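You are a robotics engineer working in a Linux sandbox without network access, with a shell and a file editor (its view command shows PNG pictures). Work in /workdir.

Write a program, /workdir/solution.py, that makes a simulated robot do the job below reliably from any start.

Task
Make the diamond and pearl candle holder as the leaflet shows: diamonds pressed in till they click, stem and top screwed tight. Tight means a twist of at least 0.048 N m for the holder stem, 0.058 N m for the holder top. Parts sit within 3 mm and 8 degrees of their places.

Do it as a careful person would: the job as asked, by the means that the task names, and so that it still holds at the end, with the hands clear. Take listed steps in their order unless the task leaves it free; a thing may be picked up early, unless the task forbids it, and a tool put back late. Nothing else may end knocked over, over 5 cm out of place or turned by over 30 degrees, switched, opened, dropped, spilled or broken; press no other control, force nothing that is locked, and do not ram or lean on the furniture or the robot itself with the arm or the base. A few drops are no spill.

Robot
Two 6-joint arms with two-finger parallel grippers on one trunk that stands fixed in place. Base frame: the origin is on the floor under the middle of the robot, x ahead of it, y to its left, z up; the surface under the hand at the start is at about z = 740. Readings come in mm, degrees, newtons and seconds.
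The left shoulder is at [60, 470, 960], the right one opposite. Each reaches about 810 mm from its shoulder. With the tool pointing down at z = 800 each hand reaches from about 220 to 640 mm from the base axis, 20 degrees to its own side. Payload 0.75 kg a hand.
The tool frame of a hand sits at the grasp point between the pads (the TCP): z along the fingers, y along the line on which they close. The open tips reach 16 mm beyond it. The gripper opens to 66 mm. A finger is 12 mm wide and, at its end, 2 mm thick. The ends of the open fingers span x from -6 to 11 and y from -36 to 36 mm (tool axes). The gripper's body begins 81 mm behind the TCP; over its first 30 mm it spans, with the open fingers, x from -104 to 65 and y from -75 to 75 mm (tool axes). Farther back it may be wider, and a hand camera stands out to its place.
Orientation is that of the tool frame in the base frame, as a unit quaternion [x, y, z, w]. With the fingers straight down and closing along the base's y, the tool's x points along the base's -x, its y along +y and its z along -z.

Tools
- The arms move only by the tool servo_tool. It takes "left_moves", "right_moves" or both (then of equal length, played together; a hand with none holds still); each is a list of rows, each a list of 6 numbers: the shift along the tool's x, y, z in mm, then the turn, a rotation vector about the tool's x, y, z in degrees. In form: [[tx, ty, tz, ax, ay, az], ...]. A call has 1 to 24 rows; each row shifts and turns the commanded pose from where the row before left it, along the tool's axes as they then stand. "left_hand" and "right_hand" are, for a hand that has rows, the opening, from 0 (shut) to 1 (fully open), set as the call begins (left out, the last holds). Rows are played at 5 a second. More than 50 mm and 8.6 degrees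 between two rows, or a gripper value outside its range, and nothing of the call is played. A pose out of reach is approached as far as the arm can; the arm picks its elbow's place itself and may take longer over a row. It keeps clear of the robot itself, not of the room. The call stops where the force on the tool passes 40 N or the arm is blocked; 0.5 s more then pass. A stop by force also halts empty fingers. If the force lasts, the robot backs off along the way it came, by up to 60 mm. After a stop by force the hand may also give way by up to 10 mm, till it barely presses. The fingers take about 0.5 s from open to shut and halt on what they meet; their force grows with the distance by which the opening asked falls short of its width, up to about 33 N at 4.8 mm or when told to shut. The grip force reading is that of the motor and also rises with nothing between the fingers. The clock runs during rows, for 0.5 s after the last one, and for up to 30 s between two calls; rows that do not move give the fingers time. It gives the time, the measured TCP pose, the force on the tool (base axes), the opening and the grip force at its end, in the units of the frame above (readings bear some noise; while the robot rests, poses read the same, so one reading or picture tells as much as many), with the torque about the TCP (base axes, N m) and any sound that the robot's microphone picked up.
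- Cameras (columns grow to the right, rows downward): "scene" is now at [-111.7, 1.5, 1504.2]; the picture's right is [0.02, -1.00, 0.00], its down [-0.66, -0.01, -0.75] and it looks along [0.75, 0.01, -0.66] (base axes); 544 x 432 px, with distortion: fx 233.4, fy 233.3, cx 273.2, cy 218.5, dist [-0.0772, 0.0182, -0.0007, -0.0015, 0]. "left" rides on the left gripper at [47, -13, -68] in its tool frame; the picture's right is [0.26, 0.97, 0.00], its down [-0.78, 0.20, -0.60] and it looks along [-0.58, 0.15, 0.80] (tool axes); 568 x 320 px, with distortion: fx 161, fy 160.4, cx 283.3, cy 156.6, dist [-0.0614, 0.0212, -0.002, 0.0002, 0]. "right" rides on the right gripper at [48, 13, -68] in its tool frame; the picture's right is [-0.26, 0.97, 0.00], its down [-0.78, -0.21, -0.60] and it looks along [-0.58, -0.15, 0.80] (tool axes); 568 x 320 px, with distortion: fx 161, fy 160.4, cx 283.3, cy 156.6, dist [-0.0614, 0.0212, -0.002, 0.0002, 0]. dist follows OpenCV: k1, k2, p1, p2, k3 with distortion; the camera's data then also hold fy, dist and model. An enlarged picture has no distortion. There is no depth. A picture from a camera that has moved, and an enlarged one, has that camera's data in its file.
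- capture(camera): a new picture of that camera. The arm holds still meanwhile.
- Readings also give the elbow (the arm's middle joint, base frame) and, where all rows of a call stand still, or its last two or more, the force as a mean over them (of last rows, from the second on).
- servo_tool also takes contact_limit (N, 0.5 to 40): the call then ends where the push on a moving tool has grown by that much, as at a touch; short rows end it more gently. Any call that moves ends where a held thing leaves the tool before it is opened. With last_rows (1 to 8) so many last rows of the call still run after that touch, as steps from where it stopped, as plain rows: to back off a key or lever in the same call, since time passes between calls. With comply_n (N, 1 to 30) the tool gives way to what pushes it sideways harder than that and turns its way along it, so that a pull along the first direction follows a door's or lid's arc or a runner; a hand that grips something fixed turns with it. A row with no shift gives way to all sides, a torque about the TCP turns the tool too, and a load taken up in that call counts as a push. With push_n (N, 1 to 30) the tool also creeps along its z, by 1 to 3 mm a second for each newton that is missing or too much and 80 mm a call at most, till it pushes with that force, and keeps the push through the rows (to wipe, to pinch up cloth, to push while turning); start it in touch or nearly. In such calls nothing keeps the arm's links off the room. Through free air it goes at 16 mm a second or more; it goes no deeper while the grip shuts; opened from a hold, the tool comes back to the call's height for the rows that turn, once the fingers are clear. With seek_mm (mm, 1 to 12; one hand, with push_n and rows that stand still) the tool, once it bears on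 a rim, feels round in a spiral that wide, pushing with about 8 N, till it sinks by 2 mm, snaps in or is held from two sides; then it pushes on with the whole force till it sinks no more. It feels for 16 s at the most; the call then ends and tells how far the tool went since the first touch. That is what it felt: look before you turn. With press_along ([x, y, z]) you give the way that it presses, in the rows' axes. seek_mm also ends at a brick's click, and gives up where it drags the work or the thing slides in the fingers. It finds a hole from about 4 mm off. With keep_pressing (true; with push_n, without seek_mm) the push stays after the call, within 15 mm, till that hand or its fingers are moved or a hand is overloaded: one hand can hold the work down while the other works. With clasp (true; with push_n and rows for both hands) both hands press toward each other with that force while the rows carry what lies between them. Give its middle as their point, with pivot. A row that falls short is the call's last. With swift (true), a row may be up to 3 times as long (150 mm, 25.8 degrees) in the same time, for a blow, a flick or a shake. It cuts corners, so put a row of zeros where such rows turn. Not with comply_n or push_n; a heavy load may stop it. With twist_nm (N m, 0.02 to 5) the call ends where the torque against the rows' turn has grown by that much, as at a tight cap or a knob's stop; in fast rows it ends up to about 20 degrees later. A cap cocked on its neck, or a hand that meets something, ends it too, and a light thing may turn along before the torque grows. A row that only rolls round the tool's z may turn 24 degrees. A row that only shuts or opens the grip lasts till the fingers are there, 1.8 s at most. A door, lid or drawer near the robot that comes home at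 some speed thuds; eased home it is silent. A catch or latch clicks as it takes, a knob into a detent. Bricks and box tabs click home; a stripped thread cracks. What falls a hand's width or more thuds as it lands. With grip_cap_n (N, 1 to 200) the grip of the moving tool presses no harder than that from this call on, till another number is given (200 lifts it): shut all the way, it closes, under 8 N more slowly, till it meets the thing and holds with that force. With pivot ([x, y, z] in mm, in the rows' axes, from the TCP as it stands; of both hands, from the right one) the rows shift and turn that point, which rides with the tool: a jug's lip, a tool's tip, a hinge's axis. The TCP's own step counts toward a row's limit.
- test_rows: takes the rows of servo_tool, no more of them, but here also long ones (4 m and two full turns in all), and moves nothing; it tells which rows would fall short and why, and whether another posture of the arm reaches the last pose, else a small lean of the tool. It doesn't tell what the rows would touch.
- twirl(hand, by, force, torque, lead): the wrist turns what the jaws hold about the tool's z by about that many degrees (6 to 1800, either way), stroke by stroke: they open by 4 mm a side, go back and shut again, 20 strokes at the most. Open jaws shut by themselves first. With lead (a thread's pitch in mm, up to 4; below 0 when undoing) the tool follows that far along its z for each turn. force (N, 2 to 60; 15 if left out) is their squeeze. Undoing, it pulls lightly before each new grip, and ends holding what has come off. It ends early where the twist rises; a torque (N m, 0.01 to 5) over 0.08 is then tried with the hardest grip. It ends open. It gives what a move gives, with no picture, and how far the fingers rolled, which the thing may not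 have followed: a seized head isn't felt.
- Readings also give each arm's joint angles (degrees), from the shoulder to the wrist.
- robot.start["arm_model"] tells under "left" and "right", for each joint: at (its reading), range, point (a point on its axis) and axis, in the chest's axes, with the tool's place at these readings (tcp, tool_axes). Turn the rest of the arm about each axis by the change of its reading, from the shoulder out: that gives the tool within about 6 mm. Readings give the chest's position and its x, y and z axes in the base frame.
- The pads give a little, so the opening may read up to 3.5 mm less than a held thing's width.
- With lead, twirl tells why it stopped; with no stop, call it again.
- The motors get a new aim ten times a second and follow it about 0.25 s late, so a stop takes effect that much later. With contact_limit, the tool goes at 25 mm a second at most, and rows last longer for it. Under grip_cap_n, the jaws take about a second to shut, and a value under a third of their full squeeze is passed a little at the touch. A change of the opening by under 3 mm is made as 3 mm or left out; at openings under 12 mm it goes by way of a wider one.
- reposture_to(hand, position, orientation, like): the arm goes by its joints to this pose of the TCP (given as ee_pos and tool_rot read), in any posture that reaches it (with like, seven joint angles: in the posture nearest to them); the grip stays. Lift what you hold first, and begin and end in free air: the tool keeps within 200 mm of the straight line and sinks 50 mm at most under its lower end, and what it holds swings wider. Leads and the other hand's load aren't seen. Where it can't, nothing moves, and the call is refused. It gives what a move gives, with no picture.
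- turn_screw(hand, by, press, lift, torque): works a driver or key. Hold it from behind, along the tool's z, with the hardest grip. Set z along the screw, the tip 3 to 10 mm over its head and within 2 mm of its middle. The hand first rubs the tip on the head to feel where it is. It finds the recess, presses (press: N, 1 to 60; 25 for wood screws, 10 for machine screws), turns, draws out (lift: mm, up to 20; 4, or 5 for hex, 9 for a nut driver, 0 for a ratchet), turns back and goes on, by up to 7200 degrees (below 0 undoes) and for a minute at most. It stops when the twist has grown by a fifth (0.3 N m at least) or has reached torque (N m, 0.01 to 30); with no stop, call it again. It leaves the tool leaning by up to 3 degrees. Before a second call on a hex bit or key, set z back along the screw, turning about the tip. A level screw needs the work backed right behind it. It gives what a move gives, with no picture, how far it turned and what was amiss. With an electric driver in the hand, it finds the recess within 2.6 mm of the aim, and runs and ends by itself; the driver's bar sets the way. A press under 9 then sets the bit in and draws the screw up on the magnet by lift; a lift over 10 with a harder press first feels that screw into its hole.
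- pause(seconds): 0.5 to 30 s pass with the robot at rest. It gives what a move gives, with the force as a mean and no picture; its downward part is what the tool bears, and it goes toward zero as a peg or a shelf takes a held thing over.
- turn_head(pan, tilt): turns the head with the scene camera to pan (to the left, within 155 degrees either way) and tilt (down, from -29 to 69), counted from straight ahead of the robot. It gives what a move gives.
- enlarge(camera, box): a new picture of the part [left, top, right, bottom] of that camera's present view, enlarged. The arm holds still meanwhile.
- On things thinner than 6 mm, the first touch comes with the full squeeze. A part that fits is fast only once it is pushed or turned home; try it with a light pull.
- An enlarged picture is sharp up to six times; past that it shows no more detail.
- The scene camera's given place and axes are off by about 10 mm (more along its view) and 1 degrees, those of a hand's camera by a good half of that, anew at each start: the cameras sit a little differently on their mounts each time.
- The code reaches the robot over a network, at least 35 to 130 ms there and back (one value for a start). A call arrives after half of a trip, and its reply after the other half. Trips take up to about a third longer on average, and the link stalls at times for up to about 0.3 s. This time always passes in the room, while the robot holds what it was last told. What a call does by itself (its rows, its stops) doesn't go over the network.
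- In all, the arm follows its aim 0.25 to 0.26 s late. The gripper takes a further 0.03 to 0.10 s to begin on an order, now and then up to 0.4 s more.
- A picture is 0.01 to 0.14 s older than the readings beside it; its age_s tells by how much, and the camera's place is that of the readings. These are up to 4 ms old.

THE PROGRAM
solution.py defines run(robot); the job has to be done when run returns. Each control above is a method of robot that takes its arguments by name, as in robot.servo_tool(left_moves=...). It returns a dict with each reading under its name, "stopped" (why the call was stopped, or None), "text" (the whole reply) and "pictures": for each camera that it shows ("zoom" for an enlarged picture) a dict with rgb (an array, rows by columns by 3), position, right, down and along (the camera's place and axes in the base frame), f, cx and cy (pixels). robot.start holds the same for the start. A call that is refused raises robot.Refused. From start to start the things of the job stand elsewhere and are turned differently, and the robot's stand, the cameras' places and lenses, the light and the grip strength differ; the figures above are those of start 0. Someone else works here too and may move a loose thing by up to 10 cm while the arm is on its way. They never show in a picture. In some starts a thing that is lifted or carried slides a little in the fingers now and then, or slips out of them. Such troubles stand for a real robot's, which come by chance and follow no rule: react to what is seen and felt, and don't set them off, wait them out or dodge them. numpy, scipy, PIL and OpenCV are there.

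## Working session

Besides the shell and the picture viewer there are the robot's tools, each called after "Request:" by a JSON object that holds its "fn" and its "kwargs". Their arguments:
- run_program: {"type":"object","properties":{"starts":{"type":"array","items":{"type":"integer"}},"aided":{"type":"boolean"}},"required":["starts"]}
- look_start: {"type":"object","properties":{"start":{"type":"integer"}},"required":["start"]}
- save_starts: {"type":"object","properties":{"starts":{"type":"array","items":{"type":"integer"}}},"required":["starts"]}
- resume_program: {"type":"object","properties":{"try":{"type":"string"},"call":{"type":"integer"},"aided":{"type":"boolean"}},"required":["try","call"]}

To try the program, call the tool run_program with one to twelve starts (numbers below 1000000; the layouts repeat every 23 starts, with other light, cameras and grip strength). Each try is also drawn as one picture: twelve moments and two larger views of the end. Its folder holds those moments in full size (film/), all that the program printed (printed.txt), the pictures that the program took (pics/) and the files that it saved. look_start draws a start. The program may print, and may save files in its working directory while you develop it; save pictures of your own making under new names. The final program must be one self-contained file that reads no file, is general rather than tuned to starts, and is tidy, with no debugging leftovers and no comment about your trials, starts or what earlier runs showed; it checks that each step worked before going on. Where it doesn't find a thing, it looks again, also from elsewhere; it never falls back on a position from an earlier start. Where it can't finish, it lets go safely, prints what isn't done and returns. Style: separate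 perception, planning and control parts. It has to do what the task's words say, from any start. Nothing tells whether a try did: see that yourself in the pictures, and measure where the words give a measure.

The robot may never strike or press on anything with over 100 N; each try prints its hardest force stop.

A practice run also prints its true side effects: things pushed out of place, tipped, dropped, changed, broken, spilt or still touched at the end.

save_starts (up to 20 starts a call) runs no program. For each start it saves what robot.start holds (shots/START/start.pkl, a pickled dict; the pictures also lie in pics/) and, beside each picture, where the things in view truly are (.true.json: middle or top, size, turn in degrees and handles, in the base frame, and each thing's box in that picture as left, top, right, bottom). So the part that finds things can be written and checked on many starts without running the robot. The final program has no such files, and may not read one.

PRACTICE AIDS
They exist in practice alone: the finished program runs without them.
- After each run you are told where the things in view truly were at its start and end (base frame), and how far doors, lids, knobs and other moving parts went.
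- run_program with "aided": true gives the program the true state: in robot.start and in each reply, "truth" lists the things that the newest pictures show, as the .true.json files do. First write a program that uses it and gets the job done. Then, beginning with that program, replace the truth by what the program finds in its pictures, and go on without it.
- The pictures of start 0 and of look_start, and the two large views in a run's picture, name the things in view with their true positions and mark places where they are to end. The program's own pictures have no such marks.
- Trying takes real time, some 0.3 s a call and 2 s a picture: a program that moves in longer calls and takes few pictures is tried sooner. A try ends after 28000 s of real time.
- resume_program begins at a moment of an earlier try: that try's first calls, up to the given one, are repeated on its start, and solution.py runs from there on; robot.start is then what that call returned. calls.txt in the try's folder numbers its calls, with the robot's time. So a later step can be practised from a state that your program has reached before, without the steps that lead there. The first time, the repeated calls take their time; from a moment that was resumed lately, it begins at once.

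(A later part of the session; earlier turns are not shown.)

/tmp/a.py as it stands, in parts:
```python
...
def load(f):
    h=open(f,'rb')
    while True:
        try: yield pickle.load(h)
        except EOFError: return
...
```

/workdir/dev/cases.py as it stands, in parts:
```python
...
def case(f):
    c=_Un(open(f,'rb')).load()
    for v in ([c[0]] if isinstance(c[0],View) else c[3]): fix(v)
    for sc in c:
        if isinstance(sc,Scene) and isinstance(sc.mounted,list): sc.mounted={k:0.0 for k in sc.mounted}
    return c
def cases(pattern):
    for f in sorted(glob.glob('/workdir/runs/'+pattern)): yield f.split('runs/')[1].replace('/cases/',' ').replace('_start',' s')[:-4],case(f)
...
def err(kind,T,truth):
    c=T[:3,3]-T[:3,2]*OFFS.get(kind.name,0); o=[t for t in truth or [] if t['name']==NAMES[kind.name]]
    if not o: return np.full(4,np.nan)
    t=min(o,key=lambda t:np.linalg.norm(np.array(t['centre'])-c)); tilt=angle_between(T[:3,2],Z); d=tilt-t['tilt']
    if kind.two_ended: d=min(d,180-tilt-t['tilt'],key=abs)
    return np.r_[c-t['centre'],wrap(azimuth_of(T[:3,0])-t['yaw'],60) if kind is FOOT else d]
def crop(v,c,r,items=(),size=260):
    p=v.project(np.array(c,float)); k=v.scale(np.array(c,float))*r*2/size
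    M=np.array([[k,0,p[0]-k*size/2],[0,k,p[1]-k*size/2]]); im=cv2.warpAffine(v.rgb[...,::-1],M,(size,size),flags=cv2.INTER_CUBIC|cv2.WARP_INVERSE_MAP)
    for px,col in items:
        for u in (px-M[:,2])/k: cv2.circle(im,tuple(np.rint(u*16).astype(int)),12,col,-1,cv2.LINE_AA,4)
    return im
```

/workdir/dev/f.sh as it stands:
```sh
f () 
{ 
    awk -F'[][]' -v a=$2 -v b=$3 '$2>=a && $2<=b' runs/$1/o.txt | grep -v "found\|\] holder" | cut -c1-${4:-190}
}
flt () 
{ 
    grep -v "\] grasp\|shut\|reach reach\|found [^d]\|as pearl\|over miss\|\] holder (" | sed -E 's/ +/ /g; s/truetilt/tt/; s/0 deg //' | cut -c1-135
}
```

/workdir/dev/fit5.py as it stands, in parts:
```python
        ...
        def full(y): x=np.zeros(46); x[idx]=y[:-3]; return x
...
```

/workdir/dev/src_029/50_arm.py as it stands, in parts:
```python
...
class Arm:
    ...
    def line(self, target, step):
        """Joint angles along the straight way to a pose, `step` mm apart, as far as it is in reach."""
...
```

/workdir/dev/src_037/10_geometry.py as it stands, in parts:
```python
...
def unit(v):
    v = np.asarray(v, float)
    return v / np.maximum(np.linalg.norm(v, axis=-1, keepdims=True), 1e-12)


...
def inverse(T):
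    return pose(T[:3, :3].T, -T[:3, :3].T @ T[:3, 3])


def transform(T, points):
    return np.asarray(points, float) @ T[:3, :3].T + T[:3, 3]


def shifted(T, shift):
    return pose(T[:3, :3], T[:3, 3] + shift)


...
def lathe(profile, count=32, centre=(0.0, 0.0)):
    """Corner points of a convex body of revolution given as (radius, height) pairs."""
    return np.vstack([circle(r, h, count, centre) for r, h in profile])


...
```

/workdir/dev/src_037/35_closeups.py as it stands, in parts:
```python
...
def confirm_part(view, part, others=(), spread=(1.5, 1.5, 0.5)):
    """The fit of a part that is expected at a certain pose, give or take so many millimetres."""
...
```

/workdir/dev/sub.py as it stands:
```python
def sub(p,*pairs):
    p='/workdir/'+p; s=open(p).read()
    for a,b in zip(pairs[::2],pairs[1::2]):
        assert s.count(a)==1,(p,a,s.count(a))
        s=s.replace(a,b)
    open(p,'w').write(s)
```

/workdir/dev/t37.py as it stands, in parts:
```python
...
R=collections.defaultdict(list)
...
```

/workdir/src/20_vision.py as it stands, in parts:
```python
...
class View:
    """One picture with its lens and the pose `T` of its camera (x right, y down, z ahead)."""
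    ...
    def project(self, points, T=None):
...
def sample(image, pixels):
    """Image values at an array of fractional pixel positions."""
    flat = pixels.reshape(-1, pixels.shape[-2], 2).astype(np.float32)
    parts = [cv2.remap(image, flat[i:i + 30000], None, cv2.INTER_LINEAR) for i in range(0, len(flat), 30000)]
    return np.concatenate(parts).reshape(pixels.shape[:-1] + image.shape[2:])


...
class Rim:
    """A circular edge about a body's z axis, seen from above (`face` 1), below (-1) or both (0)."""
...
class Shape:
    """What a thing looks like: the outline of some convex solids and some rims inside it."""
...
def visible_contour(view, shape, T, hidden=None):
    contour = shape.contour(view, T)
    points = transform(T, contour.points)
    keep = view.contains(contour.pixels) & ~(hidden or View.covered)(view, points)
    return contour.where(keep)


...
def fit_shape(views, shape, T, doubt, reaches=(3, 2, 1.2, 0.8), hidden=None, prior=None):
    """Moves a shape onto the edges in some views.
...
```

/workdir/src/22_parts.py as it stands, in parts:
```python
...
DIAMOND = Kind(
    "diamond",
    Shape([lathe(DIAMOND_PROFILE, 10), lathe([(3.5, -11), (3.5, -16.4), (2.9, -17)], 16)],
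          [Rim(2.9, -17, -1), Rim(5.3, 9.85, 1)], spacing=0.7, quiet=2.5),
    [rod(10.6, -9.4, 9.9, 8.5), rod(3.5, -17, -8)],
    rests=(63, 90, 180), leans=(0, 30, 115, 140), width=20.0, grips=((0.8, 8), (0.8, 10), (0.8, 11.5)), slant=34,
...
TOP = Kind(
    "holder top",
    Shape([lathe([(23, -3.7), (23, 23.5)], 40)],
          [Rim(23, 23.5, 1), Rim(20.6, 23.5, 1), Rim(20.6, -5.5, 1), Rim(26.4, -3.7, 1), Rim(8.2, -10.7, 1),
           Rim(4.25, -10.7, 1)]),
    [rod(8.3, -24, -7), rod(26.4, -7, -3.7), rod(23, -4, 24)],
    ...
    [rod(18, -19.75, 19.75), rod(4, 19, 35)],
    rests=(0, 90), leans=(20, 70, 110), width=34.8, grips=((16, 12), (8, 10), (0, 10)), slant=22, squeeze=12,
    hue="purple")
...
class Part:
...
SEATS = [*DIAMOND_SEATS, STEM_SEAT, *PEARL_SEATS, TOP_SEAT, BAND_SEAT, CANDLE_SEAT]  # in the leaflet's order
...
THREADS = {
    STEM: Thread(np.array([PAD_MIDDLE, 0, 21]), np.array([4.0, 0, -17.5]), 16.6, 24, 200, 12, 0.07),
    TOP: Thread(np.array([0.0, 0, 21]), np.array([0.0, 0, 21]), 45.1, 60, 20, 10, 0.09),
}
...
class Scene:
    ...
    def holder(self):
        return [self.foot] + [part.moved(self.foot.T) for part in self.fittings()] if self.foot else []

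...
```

```bash
cd /workdir; sed -n 1,141p src/40_routes.py; cat dev/cases.py; cat dev/t39.py
```

```text
# ======================================================================================
# Planning: free space and routes
# ======================================================================================


# The robot's own base, and the room to either side of it, where walls may stand.
BOUNDS = [Solid(pose(position=(0, 0, TABLE)), (195, 900, 105)),
          *[Solid(pose(position=(450, y, TABLE + 300)), (500, 100, 300)) for y in (-720, 720)]]
BARELY = 1.0  # the least margin, in degrees, with which a posture is used


def cheapest(options, extra, slack=0.0):
    """The best, or within `slack` of it, of some (cost, option) pairs once a slower further cost is added."""
    best = math.inf, None
    for cost, option in sorted(options, key=lambda pair: pair[0]):
        if cost + slack >= best[0]:
            break
        best = min(best, (cost + extra(option), option), key=lambda pair: pair[0])
    return best


def clearance(spheres, T, solids):
    """How far spheres that ride with the pose T are from the table and from some solids."""
    centres, radii = transform(T, spheres[:, :3]), spheres[:, 3]
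    least = float((centres[:, 2] - radii).min()) - TABLE
    for solid in solids:
        if np.linalg.norm(solid.T[:3, 3] - T[:3, 3]) - np.linalg.norm(solid.half) - solid.padding < 260 + least:
            least = min(least, float((solid.distance(centres) - radii).min()))
    return least


def posture(kinematics, T, margin=6.0):
    """Joint angles for a pose, if they keep away from the limits and from a straight wrist or elbow."""
    q = kinematics.solve(T) if kinematics.stretch(T) < 598 - 3 * margin else None
    if q is None or q[4] < 6 + 2 * margin or abs(q[3]) > 115 or kinematics.margin(q) < margin:
        return None
    return q


def raised(kinematics, q, height):
    """The posture with the tool at least that high, drawn in toward the shoulder if need be."""
    T = kinematics.forward(q)
    if T[2, 3] >= height:
        return q
    inward = unit((kinematics.shoulder - T[:3, 3]) * [1, 1, 0])
    for drawn in range(0, 200, 15):
        above = posture(kinematics, shifted(T, Z * (height - T[2, 3]) + inward * drawn))
        if above is not None and np.abs(above - q).max() < 90:
            return above
    return q - [0, math.degrees((height - T[2, 3]) / 500), 0, 0, 0, 0]


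def joint_path(kinematics, corners, step=40.0, turn=7.5):
    """Joint angles, one for each row, through some postures."""
    path = []
    for a, b in zip(corners, corners[1:]):
        poses = [kinematics.forward(a + (b - a) * s) for s in np.linspace(0, 1, 7)]
        moves = [difference(B, A) for A, B in zip(poses, poses[1:])]
        count = math.ceil(6 * max(max(np.linalg.norm(m[3:]) / step, np.linalg.norm(m[:3]) / turn) for m in moves))
        path += [a + (b - a) * k / count for k in range(1, count + 1)]
    return path


def plan_route(kinematics, start, goal, spheres, solids, margin=22.0):
    """The shortest of a few routes that keeps its distance, or failing that the safest of them."""
    ends = [kinematics.forward(q) for q in (start, goal)]
    rooms = [clearance(spheres, T, solids) for T in ends]

    def shortfall(q):
        T = kinematics.forward(q)
        wanted = min([margin] + [room - 1.5 + 0.2 * np.linalg.norm(T[:3, 3] - end[:3, 3]) for room, end in zip(rooms, ends)])
        return wanted - clearance(spheres, T, solids)

    options = []
    for height in (0, 70, 100, 130, 165, 200, 250):
        corners = [start] + [raised(kinematics, q, TABLE + height) for q in (start, goal)] + [goal]
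        worst = max(map(shortfall, joint_path(kinematics, corners, 15.0, 7.5)), default=0.0)
        options.append((max(worst, 0.0) + height / 1000, corners))
        if worst <= 0:
            break
    return joint_path(kinematics, min(options, key=lambda option: option[0])[1])


def tool_orientations(tilts, step):
    """Orientations with the tool pointing down or leaning by the given angles, in all directions and spins."""
    return [turn_onto(-Z, -heading(lean, tilt)) @ rotation([0, 0, spin]) @ DOWNWARD
            for tilt in tilts for lean in (range(0, 360, 45) if tilt else [0]) for spin in range(0, 360, step)]


VIEW_ORIENTATIONS = tool_orientations((0, 15, 30, 45), 20)
# Directions in the tool frame in which the hand's camera sees past or between the open fingers.
SIGHT_LINES = unit([(-0.18, 0, 1), (-0.42, 0, 1), (-0.72, 0, 1)])


def viewpoints(arm, point, distance, solids, cost, room=14.0, lines=SIGHT_LINES):
    """Postures that have a point at that distance from the hand's camera, with the directions of view.

    They come in the order of `cost`, a function of the posture and the direction.
    """
    eye, options = arm.calibration.mount(arm.side)[:3, 3], []
    for line in lines:
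        aim = (eye + line * distance) * [1, 0, 1]
        for R in VIEW_ORIENTATIONS:
            T, direction = pose(R, point - R @ aim), R @ unit(aim - eye)
            if direction[2] < -0.45 and T[2, 3] > TABLE + TIP + room:
                q = posture(arm.kinematics, T)
                if q is not None:
                    options.append((cost(q, direction), T, q, direction))
    for _, T, q, direction in sorted(options, key=lambda option: option[0]):
        if clearance(hand_spheres(arm.side, OPENING), T, solids) > room:
            yield q, direction


def plan_view(arm, points, slope, distance, avoid, screens, solids):
    """The posture and direction from which to look at some points, past some screens and not along `avoid`."""
    middle, now = (points.min(0) + points.max(0)) / 2, arm.joints
    distance += np.linalg.norm(points - middle, axis=1).max() * 0.8
    core = middle + box((-12, 0, 12), (-12, 0, 12), (0, 8))

    def cost(q, direction):
        apart = min((angle_between(direction, other) for other in avoid), default=45)
        return 0.1 * effort(q, now) + abs(angle_between(direction, -Z) - slope) + 2 * max(45 - apart, 0)

    def extra(way):
        whole = arm.outlook(arm.kinematics.forward(way[0]))
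        if not whole.contains(whole.project(points), 6).all():
            return math.inf
        return 60 * blocked(whole.eye, core, screens).mean()

    for farther in (0, 50, 110):
        ways = islice(viewpoints(arm, middle, distance + farther, solids, cost), 60)
        if way := cheapest([(cost(*way), way) for way in ways], extra)[1]:
            return way
    return None


def effort(a, b):
    """A measure, in degrees, of how far apart two postures are."""
    return float(np.linalg.norm((a - b) * [1.5, 1.5, 1.2, 0.7, 0.7, 0.5]))


exec(open('/workdir/dev/lib.py').read())
import __main__
def _singletons():
    d={('g',k):v for k,v in globals().items() if isinstance(v,(type,Kind,Stand))}
    d.update({('seat',i):s for i,s in enumerate(SEATS)}); d['robot']=None; return d
class _Un(pickle.Unpickler):
    def persistent_load(s,k): return _singletons().get(k)
    def find_class(s,m,n): return globals()[n] if n in globals() and not m.startswith(('numpy','builtins','copyreg')) else super().find_class(m,n)
def fix(v):
    if isinstance(v.rgb,tuple): v.rgb=cv2.imdecode(np.frombuffer(v.rgb[1],np.uint8),1)
    return v
def case(f):
    c=_Un(open(f,'rb')).load()
    for v in ([c[0]] if isinstance(c[0],View) else c[3]): fix(v)
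    for sc in c:
        if isinstance(sc,Scene) and isinstance(sc.mounted,list): sc.mounted={k:0.0 for k in sc.mounted}
    return c
def cases(pattern):
    for f in sorted(glob.glob('/workdir/runs/'+pattern)): yield f.split('runs/')[1].replace('/cases/',' ').replace('_start',' s')[:-4],case(f)
NAMES={'holder foot':'holder foot','white pearl':'large white pearl','pink pearl':'large pink pearl','pearl band':'pearl band','candle':'votive candle','diamond':'large diamond','holder stem':'holder stem','holder top':'holder top'}
OFFS={'holder foot':-9,'diamond':3.6,'candle':-7.6}
def err(kind,T,truth):
    c=T[:3,3]-T[:3,2]*OFFS.get(kind.name,0); o=[t for t in truth or [] if t['name']==NAMES[kind.name]]
    if not o: return np.full(4,np.nan)
    t=min(o,key=lambda t:np.linalg.norm(np.array(t['centre'])-c)); tilt=angle_between(T[:3,2],Z); d=tilt-t['tilt']
    if kind.two_ended: d=min(d,180-tilt-t['tilt'],key=abs)
    return np.r_[c-t['centre'],wrap(azimuth_of(T[:3,0])-t['yaw'],60) if kind is FOOT else d]
def crop(v,c,r,items=(),size=260):
    p=v.project(np.array(c,float)); k=v.scale(np.array(c,float))*r*2/size
    M=np.array([[k,0,p[0]-k*size/2],[0,k,p[1]-k*size/2]]); im=cv2.warpAffine(v.rgb[...,::-1],M,(size,size),flags=cv2.INTER_CUBIC|cv2.WARP_INVERSE_MAP)
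    for px,col in items:
        for u in (px-M[:,2])/k: cv2.circle(im,tuple(np.rint(u*16).astype(int)),12,col,-1,cv2.LINE_AA,4)
    return im
# survey replay: are all true loose parts found?
exec(open('/workdir/dev/cases.py').read())
import collections
KINDS={v:k for k,v in NAMES.items()}
log=[]
def trace(*a): log.append(a)
tot=collections.Counter()
for n,(v,sc,tr) in cases(sys.argv[1]+'/cases/*_map.pkl'):
    if v.camera!='scene' or sc.foot is None: continue
    if len(sys.argv)>2 and not eval(sys.argv[2]): continue
    sc.walls=[*BOUNDS,find_leaflet(v)]; sc.dismissed=[]; sc.misses=[]
    f=[t for t in tr if t['name']=='holder foot']
    if f and math.dist(f[0]['centre'][:2],sc.foot.position[:2])>14: continue
    log.clear(); parts=Search(v,sc).loose_parts([]); sh={id(a[3].base) if a[3] is not None else 0:a[2] for a in log}
    out=[]
    for t in tr:
        if t['name'] in KINDS and t['name']!='holder foot' and math.dist(t['centre'][:2],sc.foot.position[:2])>45 and t['centre'][2]<900:
            d=min([math.dist(p.position[:2],t['centre'][:2]) for p in parts if p.kind.name==KINDS[t['name']]],default=99)
            tot[t['name'],d<25]+=1
            if d>=25: out.append('MISS %s %s t%s'%(t['name'][-7:],t['centre'],t['tilt']))
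    for p in parts:
        if np.linalg.norm(err(p.kind,p.T,tr)[:2])>25: out.append('FALSE %s %s %.2f'%(p.kind.name,p.position.round(),sh.get(id(p.T),0)))
    if out: print(n,' | '.join(out),flush=True)
print(sorted(tot.items()))
```

```bash
cd /workdir; cat > /tmp/b.py <<'E'
exec(open('/workdir/dev/cases.py').read())
ims=[]
for r in ['039_start26','039_start7','039_start9','039_start11','039_start17','039_start24','037_start13','037_start15']:
    f=sorted(glob.glob('/workdir/runs/%s/cases/*_map.pkl'%r)); 
    for g in f[::-1]:
        v,sc,tr=case(g)
        if v.camera=='scene': break
    n=int(g.split('/')[-1][:4])
    # whole picture
    js=[j for j in sorted(glob.glob('/workdir/runs/%s/pics/*_scene.json'%r))]
    j=js[-1]; d=json.load(open(j)); im=cv2.imread(j[:-5]+'.png')
    pic={**d,'rgb':im[...,::-1].copy()}
    w=View(pic,'scene')
    xs=np.arange(950,100,-2.5); ys=np.arange(800,-800,-2.5)
    P_=np.dstack([*np.meshgrid(xs,ys,indexing='ij'),np.full((len(xs),len(ys)),740.)])
    o=sample(im,w.project(P_))
    o=np.ascontiguousarray(o).astype(np.uint8)
    for x in (200,240,800): cv2.line(o,(0,int((950-x)/2.5)),(30,int((950-x)/2.5)),(0,0,255),1); cv2.line(o,(300,int((950-x)/2.5)),(340,int((950-x)/2.5)),(0,0,255),1)
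    for y in (590,-590): cv2.line(o,(int((800-y)/2.5),150),(int((800-y)/2.5),190),(0,0,255),1)
    ims.append(o)
cv2.imwrite('/tmp/o.png',np.vstack([np.hstack(ims[i:i+2]) for i in range(0,8,2)]))
E
python3 /tmp/b.py
```

```text
(no output)
```

View /tmp/o.png

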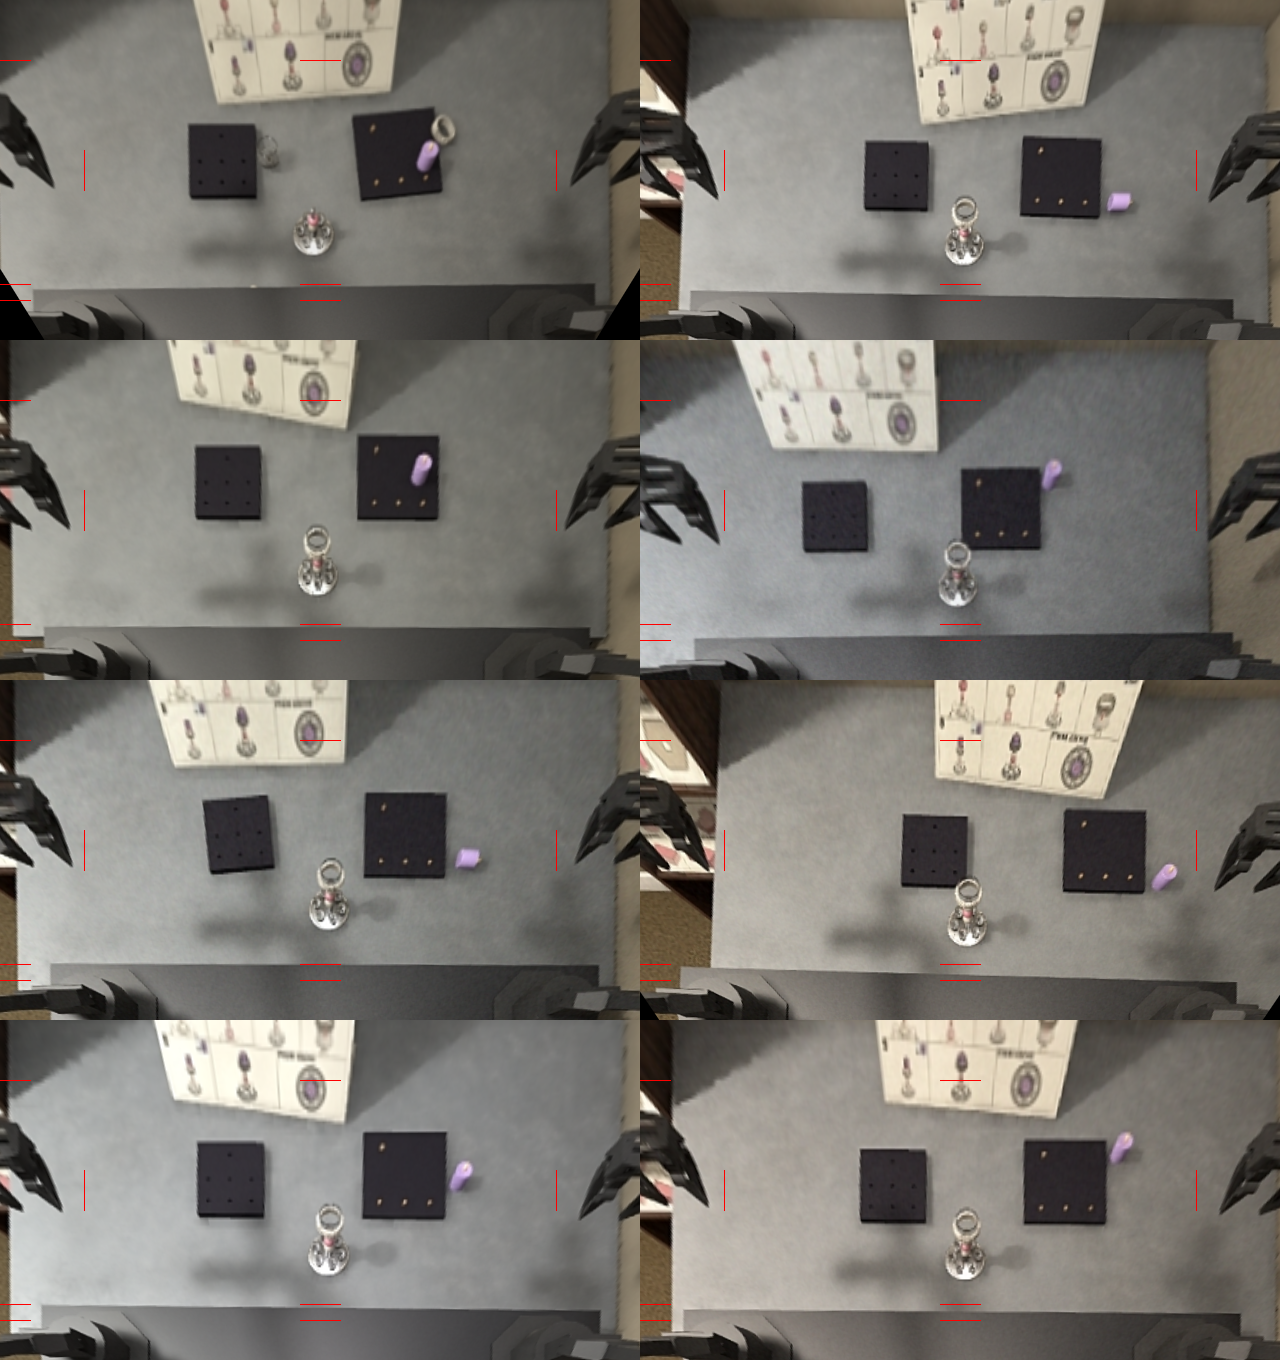

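```bash
cd /workdir; cat > dev/t43.py <<'E'
# negative supports of the seat test
exec(open('/workdir/dev/cases.py').read())
import collections
def trace(*a): pass
res=collections.defaultdict(list)
for n,(name,fit,part,views,sc,tr,held) in cases('039_start*/cases/*_sits.pkl'):
    if fit.support<0.45: continue
    seats=[s for s in SEATS if s not in sc.mounted and s.kind is not DIAMOND]
    if not seats: continue
    seat=seats[0]; exp=Part(seat.kind,sc.foot.T@shifted(seat.T,Z*seat.proud*(seat.kind in THREADS)))
    f=confirm_part(views[0],exp,sc.holder(),(0.6,0.6,3.0))
    res[seat.kind.name].append('%.2f/%d'%(f.support,f.count))
for k,v in res.items(): print(k,*v)
E
python3 dev/t43.py; python3 - <<'E'
exec(open('/workdir/dev/cases.py').read())
ims=[]
for n,(name,fit,part,views,sc,tr,held) in cases('03[79]_start*/cases/*_sits.pkl'):
    if part.kind is TOP and fit.support<0.5:
        v=views[0]; c=visible_contour(v,TOP.shape,fit.T)
        ims.append(crop(v,fit.T[:3,3],40,[(c.pixels[::3],(0,255,0))],310)); print(n,round(fit.support,2),fit.count,err(TOP,fit.T,tr).round(1))
ims=ims[:8]; cv2.imwrite('/tmp/o.png',np.vstack([np.hstack(ims[i:i+4]) for i in range(0,8,4)]))
E
```

```text
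white pearl 0.26/128 0.31/137 0.25/73 0.24/136 0.26/143 0.18/67 0.26/136 0.25/135 0.31/143 0.25/67 0.26/133 0.33/144 0.24/70 0.35/130 0.25/143 0.26/137 0.32/142 0.25/70 0.26/139 0.34/142 0.24/70 0.35/135 0.33/143 0.26/73
pink pearl 0.24/100 0.26/80 0.22/79 0.31/79 0.27/90 0.20/76 0.27/78 0.21/92
holder top 0.00/0 0.00/0 0.00/0 0.00/0 0.00/0 0.00/0 0.00/0
pearl band 0.27/106 0.22/106 0.21/102 0.24/108 0.30/103 0.25/110 0.30/105 0.28/106 0.28/118 0.29/106 0.24/106 0.17/108 0.18/107
candle 0.00/0 0.00/0 0.24/60 0.00/0 0.37/38 0.18/44 0.00/0
037 s12 0665_sits 0.46 702 [ 1.4 -2.   1.8  0.1]
037 s12 0734_sits 0.49 702 [ 0.5 -2.4  1.6  1.5]
037 s13 0799_sits 0.48 702 [ 8.7  3.4 -0.2  0.6]
037 s14 0877_sits 0.48 702 [-2.7  2.1  0.9  0.7]
037 s15 0689_sits 0.45 702 [-3.   3.   1.9  0.2]
037 s15 0758_sits 0.49 702 [-3.7  2.7  1.2  1.3]
037 s16 0818_sits 0.47 702 [-3.1  0.5  0.4  0.1]
037 s19 0714_sits 0.48 702 [ 0.9 -0.2 -0.9  0.5]
039 s17 0780_sits 0.49 702 [-3.  -1.9  0.4  0.7]
039 s24 0879_sits 0.49 702 [6.6 1.6 1.9 0.3]
039 s28 0998_sits 0.42 702 [ 1.1  3.7 -1.   0.2]
039 s28 1069_sits 0.47 702 [ 0.2  5.  -1.   0.8]
039 s7 0648_sits 0.49 702 [0.2 0.1 3.8 0.6]
039 s7 0717_sits 0.45 702 [ 0.7 -1.6  2.1  0.3]
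```

View /tmp/o.png

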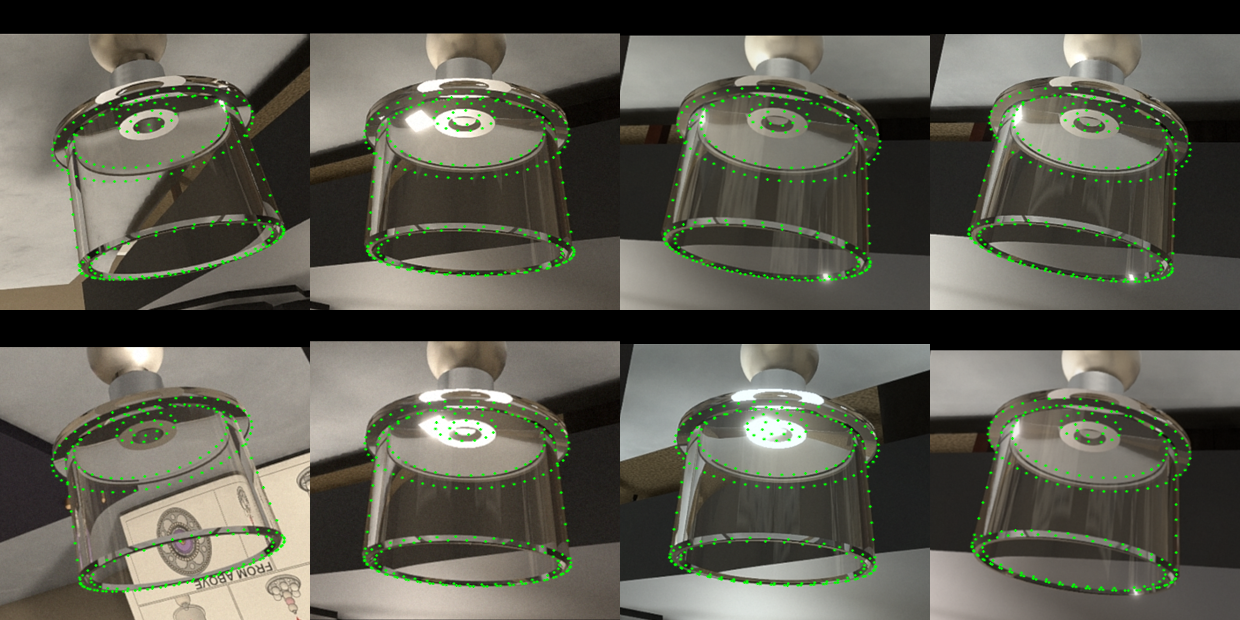

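```bash
cd /workdir; sed -n '/^class Rim/,/^def visible_contour/p' src/20_vision.py | head -90; sed -n '/^class View/,/^class /p' src/20_vision.py | grep -n "def \|gradient" 
```

```text
class Rim:
    """A circular edge about a body's z axis, seen from above (`face` 1), below (-1) or both (0)."""

    radius: float
    height: float
    face: int = 0
    centre: tuple = (0.0, 0.0)
    inset: float = 0.0  # if given, it counts only where it runs that far inside the outline


@dataclass
class Shape:
    """What a thing looks like: the outline of some convex solids and some rims inside it."""

    solids: list
    rims: list = field(default_factory=list)
    contrast: int = 0  # 1 where the outside is known to be the brighter side, -1 the darker
    spacing: float = 1.2
    quiet: float = 0.0  # how far around its outline no other edges are expected

    def contour(self, view, T):
        """The edges that a view shows of it in the pose T."""
        eye = transform(inverse(T), view.eye)
        ahead = unit(-eye)
        plane = turn_onto(Z, ahead)[:, :2]

        def flatten(points):
            d = points - eye
            return 1000 * (d @ plane) / np.maximum(d @ ahead, 1.0)[:, None]

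        hulls = []
        for corners in self.solids:
            flat = flatten(corners)
            order = cv2.convexHull(flat.astype(np.float32), returnPoints=False)[:, 0]
            hulls.append((corners[order], flat[order]))
        depths = [np.linalg.norm(corners.mean(0) - eye) for corners in self.solids]
        points, tangents = [], []
        for i, (corners, _) in enumerate(hulls):
            sides = np.roll(corners, -1, 0) - corners
            ends = np.cumsum(np.linalg.norm(sides, axis=1))
            at = np.arange(self.spacing / 2, ends[-1], self.spacing)
            k = np.searchsorted(ends, at)
            P = corners[k] + sides[k] - unit(sides[k]) * (ends[k] - at)[:, None]
            keep = np.ones(len(P), bool)
            for j, (_, flat) in enumerate(hulls):
                if depths[j] < depths[i]:
                    keep &= depth_in_convex(flat, flatten(P)) <= 0
            points.append(P[keep])
            tangents.append(unit(sides[k])[keep])
        count = sum(map(len, points))
        for rim in self.rims:
            above = 1 if eye[2] > rim.height else -1
            if rim.face * above >= 0:
                P = circle(rim.radius, rim.height, int(2 * np.pi * rim.radius / self.spacing), rim.centre)
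                if rim.inset:
                    P = P[depth_in_convex(hulls[0][1], flatten(P)) * depths[0] > 1000 * rim.inset]
                points.append(P)
                tangents.append(-above * unit(np.cross(Z, P - [*rim.centre, rim.height])))
        points, tangents = np.vstack(points), np.vstack(tangents)
        pixels = view.project(transform(T, points))
        along = unit(view.project(transform(T, points + 0.1 * tangents)) - pixels)
        outer = np.arange(len(points)) < count
        return Contour(points, pixels, np.c_[along[:, 1], -along[:, 0]], self.contrast * outer, outer)


def depth_in_convex(polygon, points):
    sides = unit(np.roll(polygon, -1, 0) - polygon)
    d = points[:, None] - polygon
    return (sides[:, 0] * d[..., 1] - sides[:, 1] * d[..., 0]).min(1)


@dataclass
class Contour:
    points: np.ndarray  # in the body's frame
    pixels: np.ndarray
    normals: np.ndarray  # outward, in the picture
    contrast: np.ndarray
    outer: np.ndarray  # which points belong to the outline

    def __len__(self):
        return len(self.points)

    def where(self, keep):
        return Contour(*(values[keep] for values in vars(self).values()))


def visible_contour(view, shape, T, hidden=None):
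4:    def __init__(self, picture, camera, tool=None, joints=None, gap=None):
18:    def gray(self):
22:    def gradient(self):
32:    def grain(self):
33:        """Size of the gradients that noise alone makes."""
34:        return max(float(np.percentile(np.linalg.norm(self.gradient, axis=2), 35)), 0.25)
37:    def sharpness(self):
39:        broad = cv2.GaussianBlur(self.gradient, (0, 0), 2.5)
40:        return (np.linalg.norm(self.gradient, axis=2) - 1.15 * np.linalg.norm(broad, axis=2)) / self.grain
43:    def eye(self):
46:    def project(self, points, T=None):
58:    def ray(self, pixel):
63:    def on_plane(self, pixel, height):
67:    def scale(self, point):
71:    def contains(self, pixels, border=3):
75:    def covered(self, points, margin=1.0, behind=True):
87:def sample(image, pixels):
94:def blobs(mask, least):
105:def disc(radius):
110:def grown(mask, radius):
114:def opened(mask, radius):
118:def closed(mask, radius):
122:def hull(view, points):
126:def silhouette(view, points):
```

```bash
cd /workdir; cat > dev/t44.py <<'E'
# heat map of circular edges (r,z) of a kind
exec(open('/workdir/dev/cases.py').read())
kind=eval(sys.argv[1]); R=np.arange(*eval(sys.argv[2]),0.2); H=np.arange(*eval(sys.argv[3]),0.2)
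maps={}
a=np.radians(np.arange(0,360,6))
for pat in ('sits','inspect','held'):
  for n,(name,fit,part,views,sc,tr,held) in cases('03[79]_start*/cases/*_%s.pkl'%pat):
    if part.kind is not kind or fit.support<0.44: continue
    for v in views:
        T=v.hand@fit.T if pat=='held' else fit.T
        if transform(inverse(T),v.eye)[2]<25: continue
        r,h,aa=np.meshgrid(R,H,a,indexing='ij')
        P_=np.stack([r*np.cos(aa),r*np.sin(aa),h],-1); Q=np.stack([r*np.cos(aa+.01),r*np.sin(aa+.01),h],-1)
        p=v.project(transform(T,P_.reshape(-1,3))); t=unit(v.project(transform(T,Q.reshape(-1,3)))-p)
        g=sample(v.gradient,p.reshape(len(R),-1,2)).reshape(-1,2)
        across=np.abs(g[:,0]*t[:,1]-g[:,1]*t[:,0]); along=np.abs((g*t).sum(1))
        e=np.clip((across-2*along)/v.grain/8,0,1).reshape(len(R),len(H),-1).mean(2)
        maps.setdefault(pat,[]).append(e)
ims=[]
for k,m in maps.items():
    e=np.mean(m,0); print(k,len(m))
    from scipy.ndimage import maximum_filter
    pk=np.argwhere((e==maximum_filter(e,7))&(e>0.55*e.max()))
    print(*['(%.1f,%.1f) %.2f'%(R[i],H[j],e[i,j]) for i,j in sorted(pk,key=lambda p:-e[p[0],p[1]])[:12]])
    ims.append(cv2.resize(cv2.applyColorMap((e.T[::-1]/e.max()*255).astype(np.uint8),cv2.COLORMAP_INFERNO),None,fx=2.5,fy=2.5))
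cv2.imwrite('/tmp/o.png',np.hstack(ims))
E
python3 dev/t44.py TOP "(2,29)" "(-16,27)"
```

```text
sits 28
(4.4,-8.2) 0.76 (8.2,-8.4) 0.74 (21.4,23.8) 0.70 (26.6,-6.2) 0.64 (23.0,23.4) 0.63 (22.2,-4.4) 0.62 (19.6,23.2) 0.61 (19.2,-2.6) 0.56 (24.4,-5.4) 0.52 (25.6,-4.8) 0.51 (2.6,26.8) 0.51 (6.8,-9.4) 0.50
inspect 36
(4.4,-11.4) 0.91 (8.2,-11.2) 0.87 (20.6,23.4) 0.85 (23.0,23.6) 0.85 (21.4,24.6) 0.76 (21.2,-4.6) 0.62 (4.4,-16.0) 0.57 (23.6,-2.4) 0.57 (4.0,-6.2) 0.55 (20.8,-7.0) 0.55 (26.2,-5.8) 0.52 (20.4,-2.2) 0.52
held 16
(20.6,23.4) 0.93 (8.0,-10.4) 0.91 (22.2,24.2) 0.91 (4.4,-10.6) 0.90 (23.0,23.0) 0.86 (21.4,25.8) 0.85 (20.6,-4.4) 0.55 (23.2,-3.2) 0.52
```

View /tmp/o.png

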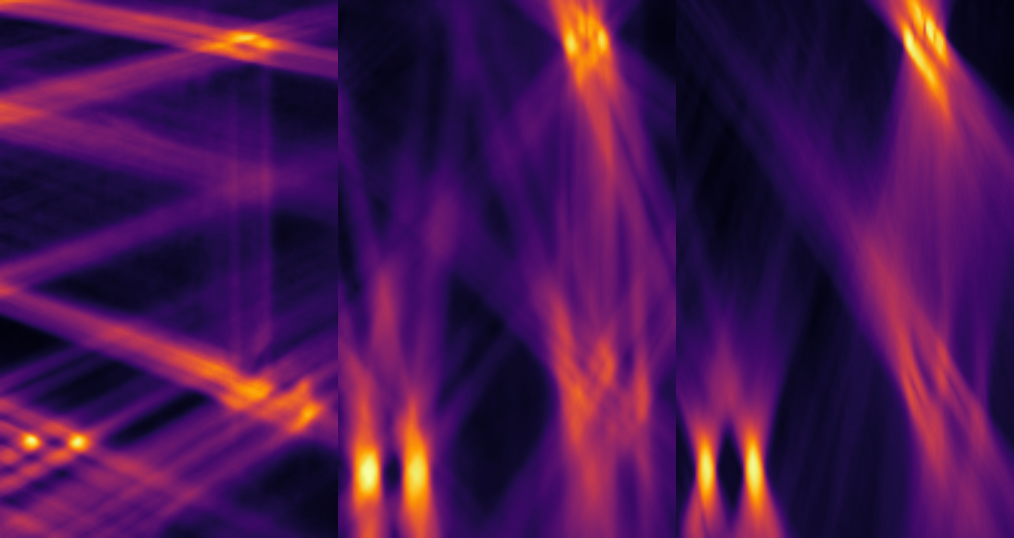

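```bash
cd /workdir; cat > dev/t45.py <<'E'
exec(open('/workdir/dev/cases.py').read())
def trace(*a): pass
C={pat:[c for n,c in cases('03[79]_start*/cases/*_%s.pkl'%pat) if c[2].kind is TOP and c[1].support>0.4] for pat in('sits','inspect','held','confirm')}
def ev(tag,shape):
    TOP.shape=shape; s=tag
    for pat,cs in C.items():
        out=[]
        for name,fit,part,views,sc,tr,held in cs:
            T=views[0].hand@fit.T if pat=='held' else fit.T
            f=fit_shape(views,shape,T,(1,1,8,.6,.6,3) if pat=='sits' else (5,5,8,2,2,2),(2,1.3,1,0.7))
            e=err(TOP,f.T,tr); out.append((f.support,abs(e[3]),e[2],np.linalg.norm(f.T[:2,3]-T[:2,3])))
        o=np.array(out); s+=' | %s sup %.2f min %.2f tilt %.1f dz %.1f'%(pat,o[:,0].mean(),o[:,0].min(),np.nanmean(o[:,1]),np.nanmean(o[:,2]))
    print(s,flush=True)
def mk(b=-10.7,fl=(26.4,-3.7),fo=(20.6,-5.5),wall=-3.7,rb=(8.2,4.25)):
    return Shape([lathe([(23,wall),(23,23.5)],40)],[Rim(23,23.5,1),Rim(20.6,23.5,1),Rim(*fo,1),Rim(*fl,1),Rim(rb[0],b,1),Rim(rb[1],b,1)])
ev('old ',mk())
ev('boss',mk(-8.3,rb=(8.1,4.3)))
ev('all ',mk(-8.3,(26.5,-6.1),(21.2,-4.5),rb=(8.1,4.3)))
ev('all2',mk(-10.7,(26.5,-6.1),(21.2,-4.5)))
ev('all3',mk(-8.3,(26.5,-6.1),(20.6,-3.7),-4.6,rb=(8.1,4.3)))
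ev('all4',mk(-8.3,(26.2,-5.5),(20.6,-4.4),-4.6,rb=(8.0,4.3)))
E
python3 dev/t45.py
```

```text
old  | sits sup 0.57 min 0.48 tilt 1.1 dz 0.4 | inspect sup 0.66 min 0.38 tilt 5.4 dz -1.0 | held sup 0.68 min 0.55 tilt 0.6 dz -0.3 | confirm sup 0.71 min 0.54 tilt 0.4 dz -0.5
boss | sits sup 0.60 min 0.49 tilt 1.0 dz 0.4 | inspect sup 0.62 min 0.37 tilt 5.4 dz -0.9 | held sup 0.62 min 0.50 tilt 0.6 dz -0.2 | confirm sup 0.69 min 0.50 tilt 0.4 dz -0.5
all  | sits sup 0.66 min 0.55 tilt 0.9 dz 0.5 | inspect sup 0.61 min 0.25 tilt 5.4 dz -1.0 | held sup 0.68 min 0.55 tilt 0.4 dz -0.1 | confirm sup 0.69 min 0.55 tilt 0.5 dz -0.5
all2 | sits sup 0.61 min 0.53 tilt 0.9 dz 0.5 | inspect sup 0.65 min 0.25 tilt 5.3 dz -1.0 | held sup 0.72 min 0.64 tilt 0.4 dz -0.3 | confirm sup 0.70 min 0.56 tilt 0.4 dz -0.7
all3 | sits sup 0.63 min 0.53 tilt 0.8 dz 0.5 | inspect sup 0.59 min 0.17 tilt 5.4 dz -1.0 | held sup 0.69 min 0.59 tilt 0.4 dz -0.2 | confirm sup 0.71 min 0.54 tilt 0.4 dz -0.6
all4 | sits sup 0.59 min 0.51 tilt 0.8 dz 0.6 | inspect sup 0.63 min 0.31 tilt 5.3 dz -1.0 | held sup 0.70 min 0.60 tilt 0.3 dz -0.2 | confirm sup 0.73 min 0.55 tilt 0.3 dz -0.5
```

```bash
cd /workdir; . dev/f.sh; python3 - <<'E'
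exec(open('dev/sub.py').read())
sub('src/22_parts.py','Rim(20.6, -5.5, 1), Rim(26.4, -3.7, 1)','Rim(21, -4.5, 1), Rim(26.4, -6, 1)','leans=(20, 70, 110), width=34.8','leans=(20, 45, 70, 110), width=34.8')
E
grep -B14 -A14 "TROUBLE" runs/039_start17/o.txt | grep -v "found [^hd]\|as pearl\|grasp" | cut -c1-170;  grep -B14 -A14 "TROUBLE" runs/039_start11/o.txt | grep -v "found [^pd]\|as pearl\|grasp"| cut -c1-170
```

```text
[635]   over miss [-0.4 -0.  -0.6] F [-0.8, -0.7, 2.0] gap 22.0 
[636]   in miss [ 0.5  0.1 -5.7] F [0.1, -1.3, 6.0] gap 22.0 
[637]   down miss [ 0.3 -0.7  1.5] F [0.7, -1.9, 7.6] gap 21.5 
[643]   holder sup 0.56 n 939 at [349.2 -11.7 741.2] tilt 0 moved [-0.2  0.3  1.8] 1 deg err [-2.8 -0.7  1.2] truetilt 0 yawerr -0
[644]   sits sup 0.94 n 134 at [349.5 -11.6 821.7] tilt 2 moved [0.  0.4 0.6] 2 deg err [-2.5 -0.6  1.7] truetilt 2
[644] === STEP 11 holder top t 1184 cpu 212 wall 1320
[654] holder (0.6, array([349.85, -15.03, 739.05])) (0.6, array([349.91, -15.  , 738.95]))
[654]   found holder top 0.39 [ 583.63 -115.73  775.37]
[658] inspect holder top sup 0.39 n 629 at [ 588.5 -109.5  765.1] tilt 103 moved [  4.9   6.3 -10.3] 103 deg err [ 28.5  60.5 -10.9] truetilt 0
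[662] inspect holder top sup 0.41 n 629 at [ 586.3 -107.1  764.3] tilt 95 moved [-2.2  2.4 -0.8] 8 deg err [ 26.3  62.9 -11.7] truetilt 0
[662]   found holder top 0.03 [ 438.35 -353.23  763.51]
[666] onholder holder top sup 0.38 n 1378 at [339.6   2.1 875. ] tilt 21 moved [0. 0. 0.] 0 deg err [-220.4  172.1   99. ] truetilt 0
[666] TROUBLE no holder top is to be had 
[677] holder (0.6, array([349.88, -15.05, 738.99])) (0.6, array([349.9 , -15.02, 738.96]))
[677]   found holder top 0.34 [ 556.19 -174.54  776.11]
[681] inspect holder top sup 0.77 n 1404 at [ 556.6 -172.6  775.6] tilt 0 moved [ 0.4  1.9 -0.5] 0 deg err [-3.4 -2.6 -0.4] truetilt 0
[683]   confirm sup 0.74 n 702 at [ 556.7 -172.9  775.1] tilt 1 moved [ 0.1 -0.2 -0.5] 1 deg err [-3.3 -2.9 -0.9] truetilt 0
[685]   reach reaching for the holder top [ 0.11 -0.36  1.14] None
[686]   shut 44.7
[689]   held sup 0.62 n 578 at [ 307.3 -118.8  807.8] tilt 1 moved [ 0.6  0.  -0. ] 1 deg err [-2.7 -0.8 -0.2] truetilt 1
[692]   holder aside [  0. -20.   0.] sup 0.58 n 341 at [349.9 -12.1 739.9] tilt 1 moved [ 0.   2.9 -0.1] 1 deg err [-2.  -1.1 -0.1] truetilt 0 yawerr 1
[696]   over miss [ 0.4 -0.4 -1.5] F [-1.8, -3.0, 1.1] gap 44.7 
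[697]   in miss [ 1.5  2.9 -0.3] F [0.2, 1.0, 10.3] gap 44.7 
[701]   over miss [-0.   0.5 -0.5] F [0.9, 2.2, 2.6] gap 44.7 
[483]   down miss [-0.1  0.4  0.4] F [0.5, 0.4, 3.8] gap 21.6 
[489]   holder sup 0.56 n 842 at [338.9  10.2 739. ] tilt 0 moved [-0.4 -0.2 -1.1] 0 deg err [ 0.9  0.2 -1. ] truetilt 0 yawerr -0
[490]   sits sup 0.86 n 142 at [338.6  10.5 777.3] tilt 1 moved [-0.3  0.1  0.3] 1 deg err [ 0.6  1.5 -0.7] truetilt 0
[490] === STEP 9 pink pearl t 867 cpu 129 wall 941
[500] holder (0.53, array([339.86,  10.99, 739.14])) (0.53, array([339.88,  11.  , 739.09]))
[500]   found pink pearl 0.39 [ 470.07 -220.7   751.95]
[500]   found pearl band 0.29 [ 438.37 -140.37  758.42]
[504] inspect pink pearl sup 0.21 n 225 at [ 459.1 -200.7  764.6] tilt 98 moved [-11.   20.   12.7] 34 deg err [63.1 90.3 14.6] truetilt 0
[508] inspect white pearl sup 0.16 n 221 at [ 454.  -179.   765.2] tilt 59 moved [-5.  21.8  0.6] 43 deg err [-71.   16.    3.2] truetilt 0
[508]   found pink pearl 0.01 [ 471.77 -222.25  750.2 ]
[513] onholder pink pearl sup 0.34 n 315 at [314.1  -0.9 785.4] tilt 17 moved [0. 0. 0.] 0 deg err [-81.9 290.1  35.4] truetilt 0
[513] TROUBLE no pink pearl is to be had 
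[524] holder (0.54, array([339.82,  11.  , 739.18])) (0.54, array([339.77,  10.99, 739.26]))
[524]   found pink pearl 0.42 [ 398.97 -288.31  750.17]
[524]   found pearl band 0.29 [ 438.36 -140.37  758.42]
[529] inspect pink pearl sup 0.89 n 313 at [ 399.1 -289.1  750.7] tilt 0 moved [ 0.1 -0.8  0.5] 1 deg err [3.1 1.9 0.7] truetilt 0
[531]   confirm sup 0.96 n 160 at [ 399.  -289.1  750.9] tilt 1 moved [-0.2 -0.   0.2] 1 deg err [3.  1.9 0.9] truetilt 0
[533]   reach reaching for the pink pearl [ 1.22 -0.02 -0.31] None
[534]   shut 21.8
[537]   held sup 0.94 n 115 at [304.1 -55.4 788.5] tilt 1 moved [ 0.3  0.2 -0.2] 0 deg err [ 2.1  0.6 -0.5] truetilt 0
[539]   holder sup 0.57 n 719 at [339.2  10.3 739.8] tilt 0 moved [-0.6 -0.7 -0.2] 0 deg err [ 1.2  0.3 -0.2] truetilt 0 yawerr 0
[540]   over miss [-0.4 -0.2 -0.2] F [0.2, 1.2, 3.2] gap 21.8 
```

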